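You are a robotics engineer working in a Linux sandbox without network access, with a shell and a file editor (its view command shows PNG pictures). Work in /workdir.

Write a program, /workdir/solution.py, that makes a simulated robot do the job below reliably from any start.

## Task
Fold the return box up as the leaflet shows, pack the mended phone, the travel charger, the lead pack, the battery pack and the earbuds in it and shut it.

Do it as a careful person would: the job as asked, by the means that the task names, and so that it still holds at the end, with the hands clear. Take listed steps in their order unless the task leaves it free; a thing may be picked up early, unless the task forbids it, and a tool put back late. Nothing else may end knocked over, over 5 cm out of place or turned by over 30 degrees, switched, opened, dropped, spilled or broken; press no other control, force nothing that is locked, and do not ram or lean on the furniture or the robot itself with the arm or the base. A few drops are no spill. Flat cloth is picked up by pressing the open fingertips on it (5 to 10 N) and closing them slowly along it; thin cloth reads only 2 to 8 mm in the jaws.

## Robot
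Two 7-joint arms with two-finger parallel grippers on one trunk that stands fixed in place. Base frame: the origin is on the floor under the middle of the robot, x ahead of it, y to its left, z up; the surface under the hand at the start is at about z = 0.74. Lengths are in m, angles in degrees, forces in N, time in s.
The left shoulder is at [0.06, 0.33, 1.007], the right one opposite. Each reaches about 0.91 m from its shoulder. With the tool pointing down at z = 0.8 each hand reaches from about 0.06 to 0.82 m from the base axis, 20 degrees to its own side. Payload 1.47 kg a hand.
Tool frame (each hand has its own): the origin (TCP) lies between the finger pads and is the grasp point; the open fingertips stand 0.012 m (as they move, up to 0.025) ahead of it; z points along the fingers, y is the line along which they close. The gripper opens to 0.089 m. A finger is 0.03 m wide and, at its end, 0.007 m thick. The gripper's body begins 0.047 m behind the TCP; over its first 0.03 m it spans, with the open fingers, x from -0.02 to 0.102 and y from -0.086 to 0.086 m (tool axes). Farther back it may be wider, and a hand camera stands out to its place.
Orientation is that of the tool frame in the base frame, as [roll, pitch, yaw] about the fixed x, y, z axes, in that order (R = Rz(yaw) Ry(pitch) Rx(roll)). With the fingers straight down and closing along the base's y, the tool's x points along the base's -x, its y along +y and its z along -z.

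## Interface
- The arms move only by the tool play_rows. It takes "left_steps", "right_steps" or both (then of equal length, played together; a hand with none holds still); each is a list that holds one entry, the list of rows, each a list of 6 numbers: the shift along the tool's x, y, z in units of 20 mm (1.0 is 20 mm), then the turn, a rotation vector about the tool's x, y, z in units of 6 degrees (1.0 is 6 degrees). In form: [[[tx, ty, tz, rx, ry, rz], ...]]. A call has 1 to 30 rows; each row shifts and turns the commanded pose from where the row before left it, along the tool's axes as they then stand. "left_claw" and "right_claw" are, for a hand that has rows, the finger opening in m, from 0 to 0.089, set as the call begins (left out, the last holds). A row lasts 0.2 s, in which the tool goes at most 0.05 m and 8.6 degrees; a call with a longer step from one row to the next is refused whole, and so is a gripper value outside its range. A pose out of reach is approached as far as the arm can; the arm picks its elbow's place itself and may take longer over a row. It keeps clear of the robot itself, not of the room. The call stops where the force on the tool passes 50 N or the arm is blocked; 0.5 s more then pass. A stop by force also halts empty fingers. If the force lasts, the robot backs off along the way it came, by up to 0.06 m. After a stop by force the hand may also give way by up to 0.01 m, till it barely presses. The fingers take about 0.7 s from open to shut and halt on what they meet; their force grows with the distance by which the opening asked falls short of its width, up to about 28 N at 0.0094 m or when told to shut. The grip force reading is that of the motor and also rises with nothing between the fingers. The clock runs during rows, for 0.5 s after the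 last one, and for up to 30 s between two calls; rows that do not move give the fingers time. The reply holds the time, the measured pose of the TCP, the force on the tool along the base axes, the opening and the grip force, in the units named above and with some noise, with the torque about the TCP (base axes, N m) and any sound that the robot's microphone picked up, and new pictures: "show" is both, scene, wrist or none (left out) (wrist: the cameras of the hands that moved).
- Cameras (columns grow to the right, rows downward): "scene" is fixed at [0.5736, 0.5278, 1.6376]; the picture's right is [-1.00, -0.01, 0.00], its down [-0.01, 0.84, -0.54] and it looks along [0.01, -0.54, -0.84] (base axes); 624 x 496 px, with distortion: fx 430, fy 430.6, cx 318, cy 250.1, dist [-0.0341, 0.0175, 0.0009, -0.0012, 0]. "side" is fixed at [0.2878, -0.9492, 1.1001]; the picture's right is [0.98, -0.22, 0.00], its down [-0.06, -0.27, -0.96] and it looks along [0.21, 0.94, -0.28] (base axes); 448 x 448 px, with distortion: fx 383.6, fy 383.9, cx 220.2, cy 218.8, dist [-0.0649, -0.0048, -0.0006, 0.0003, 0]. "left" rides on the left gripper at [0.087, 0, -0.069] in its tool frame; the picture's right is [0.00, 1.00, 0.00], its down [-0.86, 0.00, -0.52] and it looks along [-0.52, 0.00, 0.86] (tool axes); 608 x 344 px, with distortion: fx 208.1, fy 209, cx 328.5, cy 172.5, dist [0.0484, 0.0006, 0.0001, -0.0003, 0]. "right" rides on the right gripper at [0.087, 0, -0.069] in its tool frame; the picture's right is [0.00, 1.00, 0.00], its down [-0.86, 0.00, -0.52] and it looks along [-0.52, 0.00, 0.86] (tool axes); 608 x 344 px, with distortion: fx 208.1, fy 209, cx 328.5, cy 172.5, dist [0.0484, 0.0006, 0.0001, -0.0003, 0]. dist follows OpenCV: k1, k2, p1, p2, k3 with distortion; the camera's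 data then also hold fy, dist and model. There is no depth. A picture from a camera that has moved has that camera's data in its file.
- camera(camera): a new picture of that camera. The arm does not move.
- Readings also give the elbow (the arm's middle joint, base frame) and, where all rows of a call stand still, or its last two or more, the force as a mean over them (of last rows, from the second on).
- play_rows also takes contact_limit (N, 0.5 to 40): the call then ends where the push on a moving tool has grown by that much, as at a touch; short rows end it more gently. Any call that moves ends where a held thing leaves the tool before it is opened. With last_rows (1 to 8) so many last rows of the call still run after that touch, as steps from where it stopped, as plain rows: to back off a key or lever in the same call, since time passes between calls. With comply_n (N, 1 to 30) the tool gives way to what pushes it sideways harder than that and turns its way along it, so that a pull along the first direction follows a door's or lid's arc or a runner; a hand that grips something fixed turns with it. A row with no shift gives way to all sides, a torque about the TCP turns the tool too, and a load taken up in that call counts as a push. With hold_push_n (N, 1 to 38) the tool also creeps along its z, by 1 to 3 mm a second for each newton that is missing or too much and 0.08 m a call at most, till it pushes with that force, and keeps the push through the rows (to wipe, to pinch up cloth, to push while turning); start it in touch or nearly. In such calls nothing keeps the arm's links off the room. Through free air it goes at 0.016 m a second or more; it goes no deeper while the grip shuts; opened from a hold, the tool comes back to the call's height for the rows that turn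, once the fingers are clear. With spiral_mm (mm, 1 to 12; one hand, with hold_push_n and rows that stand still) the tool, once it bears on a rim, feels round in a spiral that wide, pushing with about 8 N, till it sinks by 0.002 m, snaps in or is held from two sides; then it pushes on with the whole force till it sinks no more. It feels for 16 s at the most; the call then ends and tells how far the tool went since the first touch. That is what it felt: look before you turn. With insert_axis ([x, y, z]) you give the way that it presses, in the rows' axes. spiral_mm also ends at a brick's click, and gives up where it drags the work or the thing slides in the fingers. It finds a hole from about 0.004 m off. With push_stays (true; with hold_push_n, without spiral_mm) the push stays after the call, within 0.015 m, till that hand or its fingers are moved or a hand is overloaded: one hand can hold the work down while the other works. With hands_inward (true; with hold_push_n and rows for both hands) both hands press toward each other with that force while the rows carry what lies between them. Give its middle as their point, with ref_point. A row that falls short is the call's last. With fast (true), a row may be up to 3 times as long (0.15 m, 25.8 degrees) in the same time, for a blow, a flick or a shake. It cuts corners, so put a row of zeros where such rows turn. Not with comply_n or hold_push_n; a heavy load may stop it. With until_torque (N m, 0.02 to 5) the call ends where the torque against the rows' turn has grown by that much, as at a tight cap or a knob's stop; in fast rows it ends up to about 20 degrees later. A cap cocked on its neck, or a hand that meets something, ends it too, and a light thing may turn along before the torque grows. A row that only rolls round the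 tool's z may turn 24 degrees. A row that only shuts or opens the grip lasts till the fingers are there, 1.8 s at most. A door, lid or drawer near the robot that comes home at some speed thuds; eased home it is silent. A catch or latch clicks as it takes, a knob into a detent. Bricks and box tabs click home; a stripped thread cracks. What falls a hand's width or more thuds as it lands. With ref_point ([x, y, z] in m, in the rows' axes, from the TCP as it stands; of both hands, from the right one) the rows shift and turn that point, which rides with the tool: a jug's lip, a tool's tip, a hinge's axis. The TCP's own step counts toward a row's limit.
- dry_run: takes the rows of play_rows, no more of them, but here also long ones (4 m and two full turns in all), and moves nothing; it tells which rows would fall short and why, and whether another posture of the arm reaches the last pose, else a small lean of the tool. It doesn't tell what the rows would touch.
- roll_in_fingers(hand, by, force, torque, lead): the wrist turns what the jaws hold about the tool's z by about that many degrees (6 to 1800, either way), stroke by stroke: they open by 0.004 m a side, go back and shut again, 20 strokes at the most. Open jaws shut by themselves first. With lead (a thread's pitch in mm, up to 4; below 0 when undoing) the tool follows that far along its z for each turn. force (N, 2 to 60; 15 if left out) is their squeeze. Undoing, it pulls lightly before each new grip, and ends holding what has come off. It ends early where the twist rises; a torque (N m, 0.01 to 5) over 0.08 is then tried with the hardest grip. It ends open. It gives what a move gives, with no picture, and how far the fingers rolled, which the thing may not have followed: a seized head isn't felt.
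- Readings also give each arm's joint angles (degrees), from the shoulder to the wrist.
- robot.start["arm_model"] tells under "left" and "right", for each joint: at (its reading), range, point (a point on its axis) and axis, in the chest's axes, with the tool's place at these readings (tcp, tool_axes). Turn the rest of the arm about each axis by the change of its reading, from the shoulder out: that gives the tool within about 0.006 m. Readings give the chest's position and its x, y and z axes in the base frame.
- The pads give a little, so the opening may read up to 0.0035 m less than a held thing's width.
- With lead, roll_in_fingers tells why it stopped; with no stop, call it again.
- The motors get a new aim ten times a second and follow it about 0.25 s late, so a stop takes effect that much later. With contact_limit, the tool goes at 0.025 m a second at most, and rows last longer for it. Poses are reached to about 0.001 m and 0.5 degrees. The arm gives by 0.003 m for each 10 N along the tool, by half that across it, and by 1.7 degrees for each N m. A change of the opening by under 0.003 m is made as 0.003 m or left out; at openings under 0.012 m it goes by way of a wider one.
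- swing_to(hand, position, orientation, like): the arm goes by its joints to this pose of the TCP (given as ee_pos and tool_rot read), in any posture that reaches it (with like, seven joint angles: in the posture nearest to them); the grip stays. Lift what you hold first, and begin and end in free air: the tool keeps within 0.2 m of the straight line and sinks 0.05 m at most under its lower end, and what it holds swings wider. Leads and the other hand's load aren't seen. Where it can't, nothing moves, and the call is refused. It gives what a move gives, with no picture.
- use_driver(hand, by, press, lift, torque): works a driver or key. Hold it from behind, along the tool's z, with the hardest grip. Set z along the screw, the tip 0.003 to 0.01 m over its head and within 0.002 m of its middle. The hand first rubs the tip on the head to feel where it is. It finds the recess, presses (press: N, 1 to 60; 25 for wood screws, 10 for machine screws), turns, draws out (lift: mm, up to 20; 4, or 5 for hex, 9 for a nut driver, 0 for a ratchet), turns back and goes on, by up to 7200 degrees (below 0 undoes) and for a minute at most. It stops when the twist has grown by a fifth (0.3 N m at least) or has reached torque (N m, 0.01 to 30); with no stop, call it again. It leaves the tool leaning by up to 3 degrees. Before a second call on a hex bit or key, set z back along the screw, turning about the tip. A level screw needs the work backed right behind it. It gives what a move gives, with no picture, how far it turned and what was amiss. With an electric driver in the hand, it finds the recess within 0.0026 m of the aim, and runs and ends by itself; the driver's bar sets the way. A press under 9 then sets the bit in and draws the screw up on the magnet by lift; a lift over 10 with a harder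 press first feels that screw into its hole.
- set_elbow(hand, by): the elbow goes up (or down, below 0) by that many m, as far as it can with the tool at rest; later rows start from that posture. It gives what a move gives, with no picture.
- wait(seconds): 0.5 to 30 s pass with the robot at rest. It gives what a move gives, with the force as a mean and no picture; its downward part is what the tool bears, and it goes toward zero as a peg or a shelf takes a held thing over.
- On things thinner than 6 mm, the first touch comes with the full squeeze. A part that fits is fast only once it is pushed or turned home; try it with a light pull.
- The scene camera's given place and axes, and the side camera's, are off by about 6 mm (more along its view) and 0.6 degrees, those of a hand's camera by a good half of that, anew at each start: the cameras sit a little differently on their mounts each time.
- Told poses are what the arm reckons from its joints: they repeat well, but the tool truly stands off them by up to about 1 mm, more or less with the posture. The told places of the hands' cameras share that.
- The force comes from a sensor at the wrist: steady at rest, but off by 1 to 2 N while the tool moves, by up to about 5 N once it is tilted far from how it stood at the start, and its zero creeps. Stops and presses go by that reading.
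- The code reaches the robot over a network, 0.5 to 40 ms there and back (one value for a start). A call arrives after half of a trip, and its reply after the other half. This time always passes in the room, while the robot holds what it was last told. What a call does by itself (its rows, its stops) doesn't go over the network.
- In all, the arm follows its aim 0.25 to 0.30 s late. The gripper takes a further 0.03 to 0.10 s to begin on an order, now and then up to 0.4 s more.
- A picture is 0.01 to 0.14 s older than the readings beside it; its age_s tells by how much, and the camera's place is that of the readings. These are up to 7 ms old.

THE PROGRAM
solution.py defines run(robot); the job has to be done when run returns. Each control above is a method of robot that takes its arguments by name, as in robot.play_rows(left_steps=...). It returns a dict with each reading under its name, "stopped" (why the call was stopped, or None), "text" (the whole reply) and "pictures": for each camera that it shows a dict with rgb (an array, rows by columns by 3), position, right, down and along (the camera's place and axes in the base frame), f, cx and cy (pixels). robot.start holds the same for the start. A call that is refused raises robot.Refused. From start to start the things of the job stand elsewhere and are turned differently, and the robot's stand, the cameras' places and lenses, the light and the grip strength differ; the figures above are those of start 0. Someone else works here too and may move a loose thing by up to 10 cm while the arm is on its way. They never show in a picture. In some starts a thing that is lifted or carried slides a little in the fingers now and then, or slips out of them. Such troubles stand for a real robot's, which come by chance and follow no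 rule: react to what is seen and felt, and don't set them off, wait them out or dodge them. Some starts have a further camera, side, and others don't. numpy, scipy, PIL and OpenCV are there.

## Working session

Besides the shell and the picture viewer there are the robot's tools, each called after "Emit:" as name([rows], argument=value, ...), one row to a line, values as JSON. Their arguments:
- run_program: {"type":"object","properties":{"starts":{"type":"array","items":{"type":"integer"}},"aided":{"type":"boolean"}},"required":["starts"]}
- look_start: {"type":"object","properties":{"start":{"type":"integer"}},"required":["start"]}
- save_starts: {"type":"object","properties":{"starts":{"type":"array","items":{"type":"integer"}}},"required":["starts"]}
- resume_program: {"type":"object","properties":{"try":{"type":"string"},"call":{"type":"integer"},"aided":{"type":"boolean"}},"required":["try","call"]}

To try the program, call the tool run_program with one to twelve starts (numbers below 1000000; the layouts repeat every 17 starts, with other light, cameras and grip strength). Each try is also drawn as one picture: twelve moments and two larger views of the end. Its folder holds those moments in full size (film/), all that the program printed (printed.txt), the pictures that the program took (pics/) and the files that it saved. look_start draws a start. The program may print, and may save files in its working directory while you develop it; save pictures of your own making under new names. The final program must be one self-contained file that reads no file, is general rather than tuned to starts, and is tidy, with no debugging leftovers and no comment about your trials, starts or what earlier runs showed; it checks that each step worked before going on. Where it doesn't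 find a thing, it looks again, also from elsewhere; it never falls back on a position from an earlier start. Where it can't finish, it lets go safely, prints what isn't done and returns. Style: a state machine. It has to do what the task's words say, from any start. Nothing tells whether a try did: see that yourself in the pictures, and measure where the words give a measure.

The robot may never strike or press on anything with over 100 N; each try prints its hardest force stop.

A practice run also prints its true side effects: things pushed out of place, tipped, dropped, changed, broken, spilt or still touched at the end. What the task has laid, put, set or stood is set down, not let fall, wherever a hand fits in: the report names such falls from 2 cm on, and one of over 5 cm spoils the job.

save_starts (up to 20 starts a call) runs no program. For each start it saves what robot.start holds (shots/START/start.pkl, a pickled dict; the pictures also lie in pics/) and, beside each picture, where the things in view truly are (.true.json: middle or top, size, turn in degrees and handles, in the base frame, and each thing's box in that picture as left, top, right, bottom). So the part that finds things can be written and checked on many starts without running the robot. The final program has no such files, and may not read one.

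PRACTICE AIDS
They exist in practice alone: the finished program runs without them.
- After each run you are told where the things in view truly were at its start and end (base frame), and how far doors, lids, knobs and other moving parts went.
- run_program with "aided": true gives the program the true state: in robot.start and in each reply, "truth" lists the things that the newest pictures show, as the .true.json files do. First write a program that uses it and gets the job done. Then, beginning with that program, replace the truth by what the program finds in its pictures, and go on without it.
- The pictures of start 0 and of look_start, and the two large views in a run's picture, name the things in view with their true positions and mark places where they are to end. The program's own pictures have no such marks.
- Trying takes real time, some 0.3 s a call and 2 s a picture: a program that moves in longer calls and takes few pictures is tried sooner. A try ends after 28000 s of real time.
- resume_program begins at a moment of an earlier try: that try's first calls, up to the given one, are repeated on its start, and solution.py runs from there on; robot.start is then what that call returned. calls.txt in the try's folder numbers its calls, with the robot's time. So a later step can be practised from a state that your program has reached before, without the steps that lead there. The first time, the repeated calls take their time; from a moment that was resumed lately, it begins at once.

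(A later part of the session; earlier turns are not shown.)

```bash
cd /workdir && cat src/g_*.py
```

```text
# ---------------------------------------------------------------- where to work on the box

HAND_CORNERS = hand_outline(0, 200)
SHUT_HAND = hand_outline(0, 12)
BESIDE_LID = lattice(((80, 215), (-150, 150), (0, 0)), 12)


def hindrance(boxes, step, bench, spare=0.0):
    """For each pose of the box, by how much it lacks the reach, room and support that a step needs."""
    worst = 0
    for hand, pose in step.poses:
        tools = boxes @ pose
        points = carry(tools, HAND_CORNERS)
        cramped = excess(10 + spare, bench.room(points).min(1)) + excess(bench.STAND_FRONT + spare, tools[:, 0, 3])
        foremost = np.where(points[..., 2] < 0.5, points[..., 0], 0).max(1)
        on_edge = excess(14 + spare / 2, abs(foremost - bench.edge + 4))
        worst = np.maximum(worst, strain(tools, hand, spare) + cramped + on_edge)
    front = carry(boxes, corners((-61.5,), (-111.5, 0, 111.5), (0,)))[..., 0] - bench.edge
    return worst + excess(np.add((-35, 4, -35), spare / 2), front).max(1)


def sweep_of(box, place, folds):
    """The points that the box, and the fingers which slide it, pass through on the way to a place."""
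    points = np.r_[box_points(folds), carry(SIDE_GRIP, hand_outline(30, 30))]
    way = np.array([planar(*values) for values in np.linspace(place_of(box), place_of(place), 9)])
    return carry(way, points).reshape(-1, 3)


def work_zone(box, place, folds, step):
    """The points near the bench that have to be free of things for a step done at a place."""
    points = [carry(place @ pose, SHUT_HAND) for _, pose in step.poses]
    if place is not box:
        points.append(sweep_of(box, place, folds))
    if step.state is State.RAISE_LID:
        points.append(carry(place, BESIDE_LID))
    points = np.concatenate(points)
    return points[points[:, 2] < 40]


def in_the_way(zone, things):
    return [name for name, pose in things.items() if len(zone) and gap(zone, *thing_block(name, pose)).min() < 7]


def choose_place(box, folds, steps, bench, things):
    """Where the box should lie for the next step: as it lies if that will do, else where most steps can be done."""
    if hindrance(box[None], steps[0], bench)[0] < 1:
        return box
    places = corners(bench.edge + np.arange(65, 260, 8), np.arange(-120, 201, 20), np.arange(-16, 41, 4))
    boxes = np.array([planar(*values) for values in places])
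    cost = 3 * hindrance(boxes, steps[0], bench, 8) + length((places - place_of(box)) * (1, 1, 2), axis=1) / 25
    best = np.argsort(cost)[:1200]
    boxes, cost, card = boxes[best], cost[best], carry(boxes[best], box_points(folds))
    cost += 3 * (excess(15, bench.room(card).min(1)) + excess(bench.STAND_FRONT + 20, card[..., 0].min(1)))
    for step in steps[1:]:
        cost += np.minimum(hindrance(boxes, step, bench, 5), 12) / 3
    best = np.argsort(cost)[:60]
    moved = [len(in_the_way(work_zone(box, place, folds, steps[0]), things)) for place in boxes[best]]
    place = boxes[best[np.argmin(cost[best] + 3 * np.array(moved))]]
    return box if length((place_of(place) - place_of(box)) * (1, 1, 3)) < 8 else place


# ---------------------------------------------------------------- how to carry a thing

# grip: the tool's pose in the thing's frame. goal: the thing's pose once it is set down.
Transfer = namedtuple('Transfer', 'cost hand width grip goal')
HOVER_HEIGHT = 62.0
CARRY_HEIGHT = 56.0
TRAVEL_HEIGHT = 165.0


def grips_of(name):
    """The ways to take a thing from above, upright or tilted about the line on which the jaws close."""
    width, depth, height = THINGS[name].size
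    for heading, across, cost in ((90, width, 0), (-90, width, 0), (0, depth, 2), (180, depth, 2)):
        for tilt in (0, -14, 14, -28, 28) if across < 75 else ():
            axes = attitude(heading, tilt * cos(heading), tilt * sin(heading))
            level = height - 11 if across > 60 else 5
            yield cost + abs(tilt) / 5, across, fingertip((0, 0, level + 12 * abs(sin(tilt))), axes, across)


def awkwardness(hand, tool, opening, bench, blocks):
    """By how much a hand that comes down to a pose lacks reach and room."""
    tools = np.array([tool, raised(tool, HOVER_HEIGHT), raised(tool, 120)])
    points = carry(tools[:2], hand_outline(opening, 14)).reshape(-1, 3)
    gaps = np.array([min(gap(points, *block).min() for block in blocks), bench.room(points).min() - 3])
    return (strain(tools, hand).max() + stretch(tool, hand) / 200 + np.sum(excess(7, gaps) + 3 * excess(1, gaps))
            + excess(200, length((tool - ASIDE[OTHER[hand]])[:2, 3])) / 5)


def plan_transfer(name, pose, goals, bench, blocks):
    """The easiest way to bring a thing to one of the goals, which come with a cost each."""
    picks = sorted(((cost + awkwardness(hand, pose @ grip, width + 16, bench, blocks), hand, width, grip)
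                    for cost, width, grip in grips_of(name) for hand in HANDS), key=lambda pick: pick[0])
    best = Transfer(np.inf, *[None] * 4)
    for (cost, hand, width, grip), (extra, goal) in itertools.product(picks, goals):
        if cost + extra < best.cost - 2:
            total = cost + extra + awkwardness(hand, goal @ grip, width + 5, bench, blocks)
            best = min(best, Transfer(total, hand, width, grip, goal), key=lambda transfer: transfer.cost)
    return best


def parking_goals(name, pose, box, zone, bench, others):
    """Free spots within either hand's reach, the better the nearer they are and the farther from the zone."""
    radius = length(THINGS[name].size[:2]) / 2
    spots = GRID[::5, ::5].reshape(-1, 3)
    spots = spots[(spots[:, 0] > bench.edge + radius + 15) & (bench.room(spots) > radius + 25)]
    distance = cKDTree(zone[:, :2]).query(spots[:, :2])[0] - radius
    cost = excess(100, distance) / 8 + excess(25, distance) + length(spots - pose[:3, 3], axis=1) / 80
    for block in others:
        cost += excess(radius + 30, gap(spots, *block))
    costs = [cost + np.interp(length((spots - SHOULDERS[hand])[:, :2], axis=1), (580, 680, 1500), (0, 6, 400))
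             for hand in HANDS]
    return [(cost[index] + extra, planar(*spots[index, :2], yaw)) for cost in costs for index in np.argsort(cost)[:7]
            for extra, yaw in ((0, yaw_of(pose)), *((1, yaw_of(box) + turn) for turn in (0, 90, 180, 270)))]


def level_way(start, stations, turn, turning_leg):
    """Tool poses from a start through some points; on one leg the tool turns about the upright."""
    way = [start]
    for leg, station in enumerate(stations):
        before, angle = way[-1], turn * (leg == turning_leg)
        count = 1 + int(max(length(station - before[:3, 3]) / 36, abs(angle) / 8))
        way += [frame(before[:3, 3] + share * (station - before[:3, 3]), planar(0, 0, share * angle)[:3, :3] @ before[:3, :3])
                for share in np.linspace(0, 1, count + 1)[1:]]
    return way


def plan_way(name, transfer, source, box, folds, bench):
    """The tool poses that take a lifted thing to above its goal: straight, round the raised lid, or else over it."""
    _, hand, width, grip, goal = transfer
    start, end = (shifted(pose @ grip, (CARRY_HEIGHT - pose[2, 3]) * UP) for pose in (source, goal))
    outline = np.r_[hand_outline(width, 25), carry(inverse(grip), lattice(zip(*thing_block(name, source)[1:]), 14))]
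    card = carry(box, box_points(folds, 10))
    lid = cKDTree(card[card[:, 2] > CARRY_HEIGHT - 4])
    (u, v, z), (end_u, end_v, _) = carry(inverse(box), [start[:3, 3], end[:3, 3]])
    detours = [[], [(u, v, z + 95), (end_u, end_v, z + 95)]]
    detours += [[(u + out, lane, z), (inlet, lane, z)] for lane in (v, -240, -205, -175, 175, 205, 240)
                for out in (0, -60, 60) for inlet in (end_u, -30)]
    courses = [np.r_[carry(box, np.reshape(detour, (-1, 3))), [end[:3, 3]]] for detour in detours]
    efforts = [length(np.diff(np.r_[[start[:3, 3]], course], axis=0) * (1, 1, 8), axis=1).sum() / 50 for course in courses]
    turn = (angles_of(end, hand) - angles_of(start, hand))[0]
    best = np.inf, None
    for effort, course in sorted(zip(efforts, courses), key=lambda pair: pair[0]):
        for leg in range(len(course)) if effort < best[0] - 1 else ():
            way = np.array(level_way(start, course, turn, leg))
            points = carry(way, outline)
            nearest = np.minimum(lid.query(points, distance_upper_bound=20)[0], bench.room(points) + 6).min(1)
            cost = effort + np.sum(excess(18, nearest) ** 2 / 10 + strain(way, hand) / 10)
            best = min(best, (cost, list(way)), key=lambda pair: pair[0])
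    return best[1]
```

```bash
cd /workdir && cat src/h_*.py
```

```text
# ---------------------------------------------------------------- the job

class Job:
    """A state machine. After every action LOOK checks the result and chooses the next action."""

    TRIES_ALLOWED = {State.FRONT_WALL: 6, State.PACK: 20}
    TROUBLES_ALLOWED = 16
    CREASE_DWELL = 10

    def __init__(self, robot):
        self.robot, self.arms = robot, Arms(robot)
        self.mounts = {hand: np.zeros(6) for hand in HANDS}
        self.box = self.bench = self.place = self.zone = None
        self.folds, self.things, self.packed = {}, {}, set()
        self.steps, self.tries, self.unchecked = list(STEPS), Counter(), False

    @property
    def step(self):
        return self.steps[0]

    def run(self):
        actions = {State.SURVEY: self.survey, State.LOOK: self.look, State.PARK: self.park, State.SLIDE: self.slide,
                   State.SIDE: self.fold_side, State.FRONT_WALL: self.fold_front_wall, State.FOLD: self.fold_panel,
                   State.RAISE_LID: self.raise_lid, State.PACK: self.pack, State.SHUT: self.shut,
                   State.RECOVER: self.recover}
        state = State.SURVEY
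        while state is not State.DONE:
            try:
                state = actions[state]()
            except (Trouble, self.robot.Refused) as trouble:
                print(f'{state.name} ({self.step.name}): {trouble}')
                self.tries['troubles'] += 1
                state = State.RECOVER if self.tries['troubles'] <= self.TROUBLES_ALLOWED else State.DONE
        self.finish()

    def recover(self):
        """Lets go and lifts the hands, one after the other."""
        for hand in sorted(HANDS, key=lambda hand: abs(self.arms.force(hand)[2])):
            self.arms.aim[hand] = self.arms.pose(hand)
            opening = self.arms.opening(hand)
            if opening > 1:
                self.arms.go(hand, jaws=opening + 8, pause=3)
            self.arms.go(hand, self.arms.above(hand, 170), step=25, free=True)
        return State.LOOK if self.bench else State.SURVEY

    def finish(self):
        try:
            if self.steps:
                print('Not done:', ', '.join(step.name for step in self.steps))
                self.recover()
            self.arms.move({hand: [REST[hand]] for hand in HANDS}, free=True)
        except (Trouble, self.robot.Refused) as trouble:
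            print(f'The hands did not reach their rest: {trouble}')

    # ------------------------------------------------------------ moving about the box

    def follow(self, hand, *poses, **options):
        return self.arms.go(hand, *(self.box @ pose for pose in poses), **options)

    def together(self, ways, jaws=None, **options):
        return self.arms.move({hand: [self.box @ pose for pose in way] for hand, way in ways.items()}, jaws, **options)

    def felt(self, hand):
        return self.arms.force(hand) @ self.box[:3, :3]

    def lift(self, height):
        self.arms.move({hand: [self.arms.above(hand, height)] for hand in HANDS}, free=True)

    # ------------------------------------------------------------ looking

    def view(self, hand, picture=None):
        picture = picture or self.arms.picture(hand)
        return View(picture, self.arms.pose(hand), self.arms.opening(hand), self.mounts[hand])

    def views_from(self, poses):
        self.arms.move({hand: [pose] for hand, pose in poses.items()}, dict.fromkeys(poses, 0), pause=2, free=True)
        return [self.view(hand) for hand in poses]

    def level_at(self, spot):
        """The height at which a thing would lie at a spot, or None where none can."""
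        if within(PANELS['floor'].outline, carry(inverse(self.box), [spot]))[0]:
            return CARD
        is_open_bench = spot[0] > self.bench.edge + 10 and abs(spot[1]) < 600 and self.bench.room(spot * (1, 1, 0)) > -15
        return 0 if is_open_bench else None

    def notice(self, views):
        for name in THINGS:
            pose = None if name in self.packed else find_thing(views, name, self.level_at, self.things)
            if pose is not None:
                self.things[name] = pose

    def search(self, names):
        """Looks from further places for as long as one of the named things is missing."""
        for x, y, lean in ((380, 150, 0), (420, 380, -15), (520, 200, -36), (480, 380, -36)):
            if not set(names) <= set(self.things):
                self.notice(self.views_from({hand: fingertip((x, y * SIGN[hand], 230), attitude(0, lean)) for hand in HANDS}))

    def track(self, ignoring=()):
        """Follows the box through the small shifts that working on it brings about."""
        box = refit_box([self.view(hand) for hand in HANDS], self.box, self.folds,
                        [name for name in PANELS if name not in ignoring])
        if box is None:
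            raise Trouble('the box is not where it was')
        self.box = box

    def wide_views(self):
        return self.views_from(REST) + self.views_from(FAR_LOOKOUT)

    def survey(self):
        """Finds the blank, the things and the bench's room, and how the hand cameras sit on their mounts."""
        start = self.robot.start['pictures']
        views = [self.view(hand, None if self.tries['troubles'] else start.get(hand)) for hand in HANDS]
        for hand in sorted(HANDS, key=lambda hand: SIGN[hand] * self.arms.aim[hand][1, 3]):
            self.arms.swing(hand, REST[hand])
        views += self.wide_views()
        self.box = find_box(views, {})
        if self.box is None:
            raise Trouble('the blank is not in sight')
        for poses in (LOOKOUT, *CLOSE_UPS):
            views += self.views_from({hand: self.box @ poses[hand] for hand in HANDS})
        self.box = fit_box(views, self.box, {}, (9, 4, 2), mounts=list(self.mounts.values()))
        if agreement(views, self.box, {}) < 0.6:
            raise Trouble('the blank does not show clearly')
        self.bench = Bench(views)
        self.notice(views[2:8])
        self.search(THINGS)
        self.bench.map_furnishings(self.box, self.things)
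        return State.LOOK

    def overview(self):
        self.lift(TRAVEL_HEIGHT)
        views = self.views_from({hand: self.box @ LOOKOUT[hand] for hand in HANDS})
        for hand in HANDS:
            if self.arms.is_cramped(hand):
                self.arms.swing(hand, self.box @ LOOKOUT[hand])
        return [self.bench.cropped(view) for view in views]

    def locate(self, views):
        """Measures the box's pose, and the creases that were last worked on. Tells whether it could."""
        expected = {name: angles[0] for name, angles in self.step.folds.items()} if self.unchecked else {}
        result = measure_box(views, self.box, self.folds, expected)
        if result is None:
            return False
        box, self.folds = result
        if self.unchecked and self.step_is_done():
            self.folds.update(self.step.settles)
        self.box, self.unchecked = fit_box(views, box, self.folds, (3, 2)), False
        return True

    def step_is_done(self):
        if self.step.state is State.PACK:
            return self.packed == set(THINGS)
        if self.step.state is State.FRONT_WALL and not self.arms.clicks and self.tries['pressing the tabs'] < 2:
            return False
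        return all(self.is_folded(name) for name in self.step.folds)

    def is_folded(self, name):
        return self.folds.get(name, 0) >= self.step.folds[name][1]

    def is_in_berth(self, name):
        if name not in self.things:
            return False
        away, turned = mismatch(self.box @ berth_of(name), self.things[name])
        return away < 4 and turned < 6

    def loose_things(self):
        return {name: pose for name, pose in self.things.items() if name not in self.packed}

    def look(self):
        views = self.overview()
        if not self.locate(views) and not self.locate(views + [self.bench.cropped(view) for view in self.wide_views()]):
            self.tries['troubles'] += 4
            raise Trouble('the box is not in sight')
        self.notice(views)
        self.packed |= {name for name in THINGS if self.is_in_berth(name)}
        self.things.update({name: self.box @ berth_of(name) for name in self.packed})
        while self.steps and self.step_is_done():
            self.steps.pop(0)
        if not self.steps or self.tries[self.step.name] >= self.TRIES_ALLOWED.get(self.step.state, 4):
            return State.DONE
        loose = self.loose_things()
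        may_slide = self.is_upright('left side') and not self.folds.get('back wall') and self.tries['slide', self.step.name] < 3
        self.place = choose_place(self.box, self.folds, self.steps, self.bench, loose) if may_slide else self.box
        self.zone = work_zone(self.box, self.place, self.folds, self.step)
        if in_the_way(self.zone, loose) and self.tries['park', self.step.name] < 6:
            return State.PARK
        if self.place is not self.box:
            return State.SLIDE
        self.tries[self.step.name] += 1
        self.unchecked = True
        return self.step.state

    def is_upright(self, name):
        return self.folds.get(name, 0) > 70

    # ------------------------------------------------------------ folding

    def hold(self, fold):
        """Holds the blank down with one hand and brings the other over the panel's edge."""
        holder, beside = OTHER[fold.hand], fold.crease.beside
        self.together({holder: [raised(fold.hold, height) for height in (90, 25, 11, 5)],
                       fold.hand: [beside(90), beside(30)]}, dict.fromkeys(HANDS, 0))
        self.arms.press(holder, fold.force, self.box[:3, :3] @ fold.drift)

    def bench_level(self, hand, crease, zero):
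        """The aim's height at which the fingertip beside a panel just touches the bench, or would if that reached so far."""
        lag = (self.arms.pose(hand) - self.arms.aim[hand])[2, 3]
        for level in np.array((-0.4, -1.3, -2.2)) - lag:
            self.follow(hand, crease.beside(level), pause=2)
            push = (self.felt(hand) - zero)[2]
            if push > 0.8:
                return level + excess(push, 1.2) / 3.3
        return 0.3 - lag

    def engage(self, hand, crease, preload, level=None):
        """Pushes a fingertip straight against a flat panel's cut edge, so that friction will take the edge along.

        Returns the shift of the hand's aim that gives this push, and the force as it reads without any.
        """
        if self.follow(hand, crease.at(crease.span + (6 if level is None else 11), 3), contact_limit=6):
            raise Trouble('something lies beside the panel')
        self.follow(hand, pause=2)
        zero = self.felt(hand)
        if level is None:
            level = self.bench_level(hand, crease, zero)
            shift = level * UP - crease.outward * preload / 1.7
        else:
            shift = level * UP
        self.follow(hand, crease.at(crease.span + 3, level), shifted(crease.at(crease.span, 0), shift), pause=2)
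        for _ in range(3):
            force = self.felt(hand) - zero
            error = (force - crease.outward * preload) * (1, 1, 0)
            if length(error) < 2 and force[2] < 3:
                break
            shift += error / 2.2 + UP * excess(force[2], 1.5) / 4
            self.follow(hand, shifted(crease.at(crease.span, 0), shift), pause=2)
        return shift, zero

    def bend(self, name):
        """Breaks a panel's crease by its edge, gets under the edge and bends the panel over."""
        hand, crease, *_, preload, peak = FOLDS[name]
        span, grip = crease.span, crease.span - 9
        self.track()
        for attempt in range(3):
            if attempt or self.folds.get(name, 0) < 12:
                shift, zero = self.engage(hand, crease, preload + 2 * attempt)
                self.follow(hand, *(shifted(crease.arc(angle, span), shift * (1 + angle / 250))
                                    for angle in (3, 8, 15, 23, 32)), pause=1)
            self.follow(hand, crease.beside(16), crease.beside(5), crease.beside(2), pause=2)
            zero = self.felt(hand)
            self.follow(hand, *(crease.at(span * cos(angle) - np.interp(angle, (45, 90), (5, 0)),
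                                          max(1.5, span * sin(angle) - 9))
                                for angle in (15, 22, 30, 38, 48, 58, 70, 82)), pause=2)
            if length(self.felt(hand) - zero) > 1.2:
                break
            self.follow(hand, crease.at(10, span + 12), crease.beside(span + 12), crease.beside(30))
        else:
            raise Trouble(f'the {name} does not come up')
        self.follow(hand, *(crease.arc(angle, grip) for angle in (*np.arange(95, peak - 8, 13), peak - 7, peak)), pause=1)
        if peak > 120:
            self.arms.wait(self.CREASE_DWELL)
        self.follow(hand, *(crease.arc(angle, grip) for angle in np.arange(peak - 18, 100, -18)),
                    crease.arc(85, span - 4), crease.arc(72, span + 3), raised(crease.arc(72, span + 20), 75), pause=1)

    def fold_panel(self):
        self.hold(FOLDS[self.step.name])
        self.bend(self.step.name)
        return State.LOOK

    def fold_side(self):
        """Stands a side up and bends both its ears inward."""
        name, hand = self.step.name, FOLDS[self.step.name].hand
        self.hold(FOLDS[name])
        if not self.is_folded(name):
            self.bend(name)
        for ear in EARS:
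            if not self.is_folded(f'{hand} {ear} ear'):
                start = behind_ear(hand, ear, -45)
                self.arms.go(hand, self.arms.above(hand, 75))
                self.follow(hand, raised(start, 75), raised(start, 22), start,
                            *(behind_ear(hand, ear, angle) for angle in np.linspace(-30, EAR_PEAKS[ear], 12)))
                self.arms.wait(4)
                self.follow(hand, *(behind_ear(hand, ear, angle) for angle in (125, 108, 90, 72)),
                            raised(behind_ear(hand, ear, 72), 75))
        return State.LOOK

    def fold_front_wall(self):
        """Stands the front wall up, rolls its inner half over the ears and clicks the tabs into the floor."""
        self.hold(FOLDS['front wall'])
        if self.folds.get('front wall', 0) < 25:
            self.raise_front_wall()
            self.bend_inner_wall()
        else:
            self.catch_front_wall()
        self.roll_inner_wall()
        self.click_tabs()
        return State.LOOK

    def raise_front_wall(self):
        """Kinks the wall by its edge so that the edge stays up, then pushes it upright."""
        hand, crease, *_, preload, _ = FOLDS['front wall']

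        def arc(angle, shortening, shift):
            radius = crease.span - shortening
            return shifted(crease.at(radius * cos(angle), radius * sin(angle)), shift)

        self.track(ignoring=FRONT_PANELS[1:] if self.tries['front wall'] > 1 else ())
        shift, zero = self.engage(hand, crease, preload)
        self.follow(hand, *(arc(angle, np.interp(angle, (0, 5, 12, 20, 26, 30), (0, 1, 4, 8, 12, 19)), shift)
                            for angle in (2, 5, 8, 12, 16, 20, 23, 26, 28, 30)), pause=4)
        self.follow(hand, arc(20, 0, 0), crease.at(crease.span + 11, 28), pause=2)
        self.track(ignoring=FRONT_PANELS)
        shift, zero = self.engage(hand, crease, 6, level=1.5)
        self.follow(hand, *(arc(angle, np.interp(angle, (0, 12, 22, 29, 38, 50), (0, 6, 12, 19, 23.5, 26.5)),
                                shift * np.interp(angle, (12, 29), (1, 0)))
                            for angle in (3, 7, 12, 17, 22, 26, 29, 29, 33, 38, 44, 50, 60, 70, 80, 90, 100, 108)), pause=2)
        if length(self.felt(hand) - zero) < 0.8:
            raise Trouble('the front wall does not come up')
        self.track(ignoring=FRONT_PANELS)

    def bend_inner_wall(self):
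        """Begins the roll with shut jaws, as an open fingertip would curl."""
        self.follow('left', astride(-40, 62), astride(-35, 52), astride(-31, 43), step=5)
        self.arms.wait(3)
        self.follow('left', astride(-31, 50), astride(-31, 58), pause=1)
        self.follow('left', astride(-31, 58, 55), jaws=55, pause=2)

    def catch_front_wall(self):
        """Pushes a wall that has sprung halfway back upright again, with the other finger over the inner wall."""
        wide = astride(-36, 70, 88, 35)
        self.follow('left', shifted(wide, 50 * UP), jaws=88, pause=2)
        self.follow('left', wide, astride(-14, 77, 88, 35), astride(8, 87, 88, 35), step=10)
        self.follow('left', astride(-15, 75, 60, 35), jaws=60, pause=2)

    def roll_inner_wall(self):
        """Closes the jaws on both walls. They close low down and rise as they do, which helps the tabs over the floor."""
        def pinch(*stages):
            for u, height, opening, lean in stages:
                self.follow('left', astride(u, height, opening, lean), jaws=opening, pause=2)
                if self.felt('left')[2] > 30:
                    raise Trouble('the inner wall does not go down')

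        pinch((-22, 60, 52, 20), (-17, 48, 53, 20), (-13, 38, 55, 15), (-12, 27, 54, 8), (-17, 16, 48, 3))
        for _ in range(3):
            pinch((-25, 8, 40, 0), (-34, 6, 30, 0), (-42, 6.5, 22, 0), (-48, 8, 16, 0), (-52, 10, 12, 0))
            self.follow('left', astride(-58.5, 12), jaws=0, pause=4)
            if 5 < self.arms.opening('left') < 12.5:
                return
        raise Trouble('the inner wall does not close up')

    def click_tabs(self):
        """Presses the wall's top while the jaws ease off, so that the tabs slide over their slots and drop in."""
        self.arms.go('right', self.arms.above('right', 70), free=True)
        self.follow('right', raised(WALL_PRESS, 70), WALL_PRESS)
        self.arms.press('right', 35)
        self.tries['pressing the tabs'] += 1
        for opening in (11, 14, 0, 11, 14):
            if not self.arms.clicks:
                self.follow('left', jaws=opening, pause=3)
        self.follow('left', jaws=36, pause=3)
        self.arms.go('left', self.arms.above('left', 100), free=True)
        self.arms.go('right', self.arms.above('right', 100), free=True)

    def raise_lid(self):
        """Takes the lid by a wing and swings it up far enough for the back wall to stay raised."""
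        start = self.folds.get('back wall', 0)
        hold = WALL_PRESS if self.packed else FLOOR_HOLD
        self.together({'right': [raised(hold, height) for height in (90, 25, 11, 5)],
                       'left': [raised(lifted_wing(start, 90), 170), lifted_wing(start, 50)]}, {'right': 0, 'left': 30})
        self.arms.press('right', 15)
        self.follow('left', lifted_wing(start, 20), lifted_wing(start), pause=1)
        self.follow('left', jaws=0, pause=3)
        if not 0.3 < self.arms.opening('left') < 6:
            raise Trouble('the wing is not between the fingers')
        self.follow('left', *(lifted_wing(angle) for angle in np.linspace(start, 84, 11)))
        self.arms.wait(2)
        self.follow('left', *(lifted_wing(angle) for angle in (72, 60, 50, 42)))
        self.follow('left', jaws=30, pause=3)
        self.follow('left', lifted_wing(42, 50), fingertip((100, 130, 170), attitude(0)))
        return State.LOOK

    def slide(self):
        """Takes the box by its left side and slides it to where the next step can be done."""
        self.tries['slide', self.step.name] += 1
        self.follow('left', shifted(SIDE_GRIP, 60 * UP), jaws=30)
        self.arms.go('right', REST['right'])
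        self.follow('left', SIDE_GRIP, pause=1)
        self.follow('left', jaws=0, pause=3)
        if not 0.3 < self.arms.opening('left') < 6:
            raise Trouble('the side is not between the fingers')
        way = [planar(*values) for values in np.linspace(place_of(self.box), place_of(self.place), 6)]
        self.arms.go('left', *(shifted(box @ SIDE_GRIP, UP) for box in way), step=12, pause=1)
        self.box = self.place
        self.follow('left', jaws=30, pause=3)
        return State.LOOK

    # ------------------------------------------------------------ carrying things

    def blocks_beside(self, name):
        return [thing_block(other, pose) for other, pose in self.things.items() if other != name]

    def plan(self, name, source, goals):
        return plan_transfer(name, source, goals, self.bench, self.blocks_beside(name) + box_blocks(self.box, self.folds))

    def parking_plan(self, name):
        source, card = self.things[name], box_points(self.folds)
        zone = np.r_[self.zone, carry(self.box, card), carry(self.place, card)]
        return self.plan(name, source, parking_goals(name, source, self.box, zone, self.bench, self.blocks_beside(name)))

    def packing_plan(self, name):
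        """Straight into the box, or first to a spot where the thing can be taken with a better grip."""
        berths = [(0, self.box @ berth_of(name) @ planar(0, 0, turn)) for turn in (0, 180)]
        direct = self.plan(name, self.things[name], berths)
        if direct.cost < 20 or self.tries['carry', name] > 2:
            return direct
        first = self.parking_plan(name)
        return first if first.cost + self.plan(name, first.goal, berths).cost + 5 < direct.cost else direct

    def park(self):
        self.tries['park', self.step.name] += 1
        return self.transfer(in_the_way(self.zone, self.loose_things())[0], self.parking_plan)

    def pack(self):
        name = next(name for name in THINGS if name not in self.packed)
        self.search([name])
        if name not in self.things:
            raise Trouble(f'the {name} is not in sight')
        return self.transfer(name, self.packing_plan)

    def approach(self, name, plan_for):
        """Brings the open jaws over a thing, following it if it turns out to lie elsewhere."""
        for _ in range(4):
            transfer, known = plan_for(name), self.things[name]
            hand, tool = transfer.hand, known @ transfer.grip
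            self.lift(TRAVEL_HEIGHT)
            self.arms.go(OTHER[hand], ASIDE[OTHER[hand]])
            self.arms.go(hand, raised(tool, TRAVEL_HEIGHT), raised(tool, HOVER_HEIGHT),
                         jaws=transfer.width + 16, pause=2, free=True)
            seen = find_thing([self.view(hand)], name, self.level_at, self.things)
            if seen is None:
                self.arms.go(hand, raised(tool, 120), pause=2, free=True)
                seen = find_thing([self.view(hand)], name, self.level_at, self.things)
            if seen is None:
                del self.things[name]
                raise Trouble(f'the {name} is not where it was')
            self.things[name] = min((seen @ planar(0, 0, turn) for turn in (0, 180)), key=lambda pose: length(pose - known))
            away, turned = mismatch(known, seen)
            if away < 8 and turned < 10:
                return transfer
        raise Trouble(f'the {name} does not lie still')

    def transfer(self, name, plan_for):
        """Picks a thing up and sets it down at the goal of a plan."""
        transfer = _, hand, width, grip, goal = self.approach(name, plan_for)
        self.tries['carry', name] += 1
        source = self.things.pop(name)
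        tool, way = source @ grip, plan_way(name, transfer, source, self.box, self.folds, self.bench)
        self.arms.go(hand, raised(tool, 45), raised(tool, THINGS[name].size[2] + 10))
        if self.arms.go(hand, tool, contact_limit=6):
            raise Trouble(f'the fingers met something on the way down to the {name}')
        self.arms.go(hand, jaws=0, pause=4)
        if abs(self.arms.opening(hand) - width) > 5:
            raise Trouble(f'the {name} is not between the fingers')
        try:
            self.arms.go(hand, *way, pause=2, holding=True)
            self.set_down(hand, goal @ grip, width)
        except Slipped:
            raise
        except Trouble:
            self.arms.go(hand, *way[::-1], holding=True)
            self.set_down(hand, tool, width)
            raise
        self.things[name] = goal
        if self.is_in_berth(name):
            self.packed.add(name)
        return State.LOOK

    def set_down(self, hand, tool, width):
        """Lowers a load until it rests, and lets go if that is where it should."""
        self.arms.go(hand, shifted(tool, 50 * UP), shifted(tool, 26 * UP), holding=True)
        for limit in (3, 7):
            self.arms.go(hand, shifted(tool, -1.5 * UP), contact_limit=limit, holding=True)
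            if (self.arms.pose(hand) - tool)[2, 3] < 9:
                break
        else:
            raise Trouble('something is in the way of the load')
        if abs(self.arms.opening(hand) - width) > 5:
            raise Slipped('the load left the fingers')
        self.arms.go(hand, jaws=width + 5, pause=3)
        self.arms.go(hand, self.arms.above(hand, 80), pause=1, free=True)

    # ------------------------------------------------------------ shutting

    def shut(self):
        """One hand pushes the lid over; the other keeps the box from sliding, then tucks the flap in."""
        self.together({'left': [lid_pusher(205, 175)], 'right': [tucker(-75, 120, -22)]},
                      {'left': 0, 'right': TUCK_OPENING})
        self.together({'left': [lid_pusher(205, 100), lid_pusher(195, 70)],
                       'right': [tucker(-75, 40, -22), tucker(-63.5, 40, -22)]})
        self.follow('left', *(lid_pusher(59.5 + 159 * cos(angle), 159 * sin(angle) - 25) for angle in range(40, 91, 10)))
        self.follow('left', *(on_lid(angle, radius) for angle, radius in
                              ((10, 80), (20, 75), (30, 68), (40, 60), (50, 55), (56, 50), (60, 50))), pause=1)
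        self.check_push('left', 15)
        hinge_u, _, hinge_height = LID_HINGE + rotation((0, -60, 0)) @ (0, 0, LID_DEPTH)
        self.follow('right', tucker(-90, 45, -22), tucker(-85, 78))
        self.follow('right', *(tucker(hinge_u - FLAP_DEPTH * sin(angle) - CARD / 2,
                                      max(54, hinge_height + FLAP_DEPTH * cos(angle) - 12))
                               for angle in (113, 122, 130, 138, 146, 154, 162)), pause=1)
        self.check_push('right', 20)
        for angle, u in ((66, -49), (72, -49), (78, -51)):
            self.together({'left': [on_lid(angle, 50)], 'right': [tucker(u, 54)]}, pause=1)
            self.check_push('left', 25)
        self.follow('right', tucker(-65, 56), tucker(-65, 85))
        self.follow('left', on_lid(84, 50))
        self.follow('right', tucker(-38, 85), tucker(-38, 65), tucker(-38, 56))
        self.arms.press('right', 12)
        self.follow('left', lid_pusher(0, 100, 25))
        self.arms.wait(8)
        return State.LOOK

    def check_push(self, hand, limit):
        if length(self.arms.force(hand)) > limit:
            raise Trouble('the lid jams')


def run(robot):
    Job(robot).run()
```

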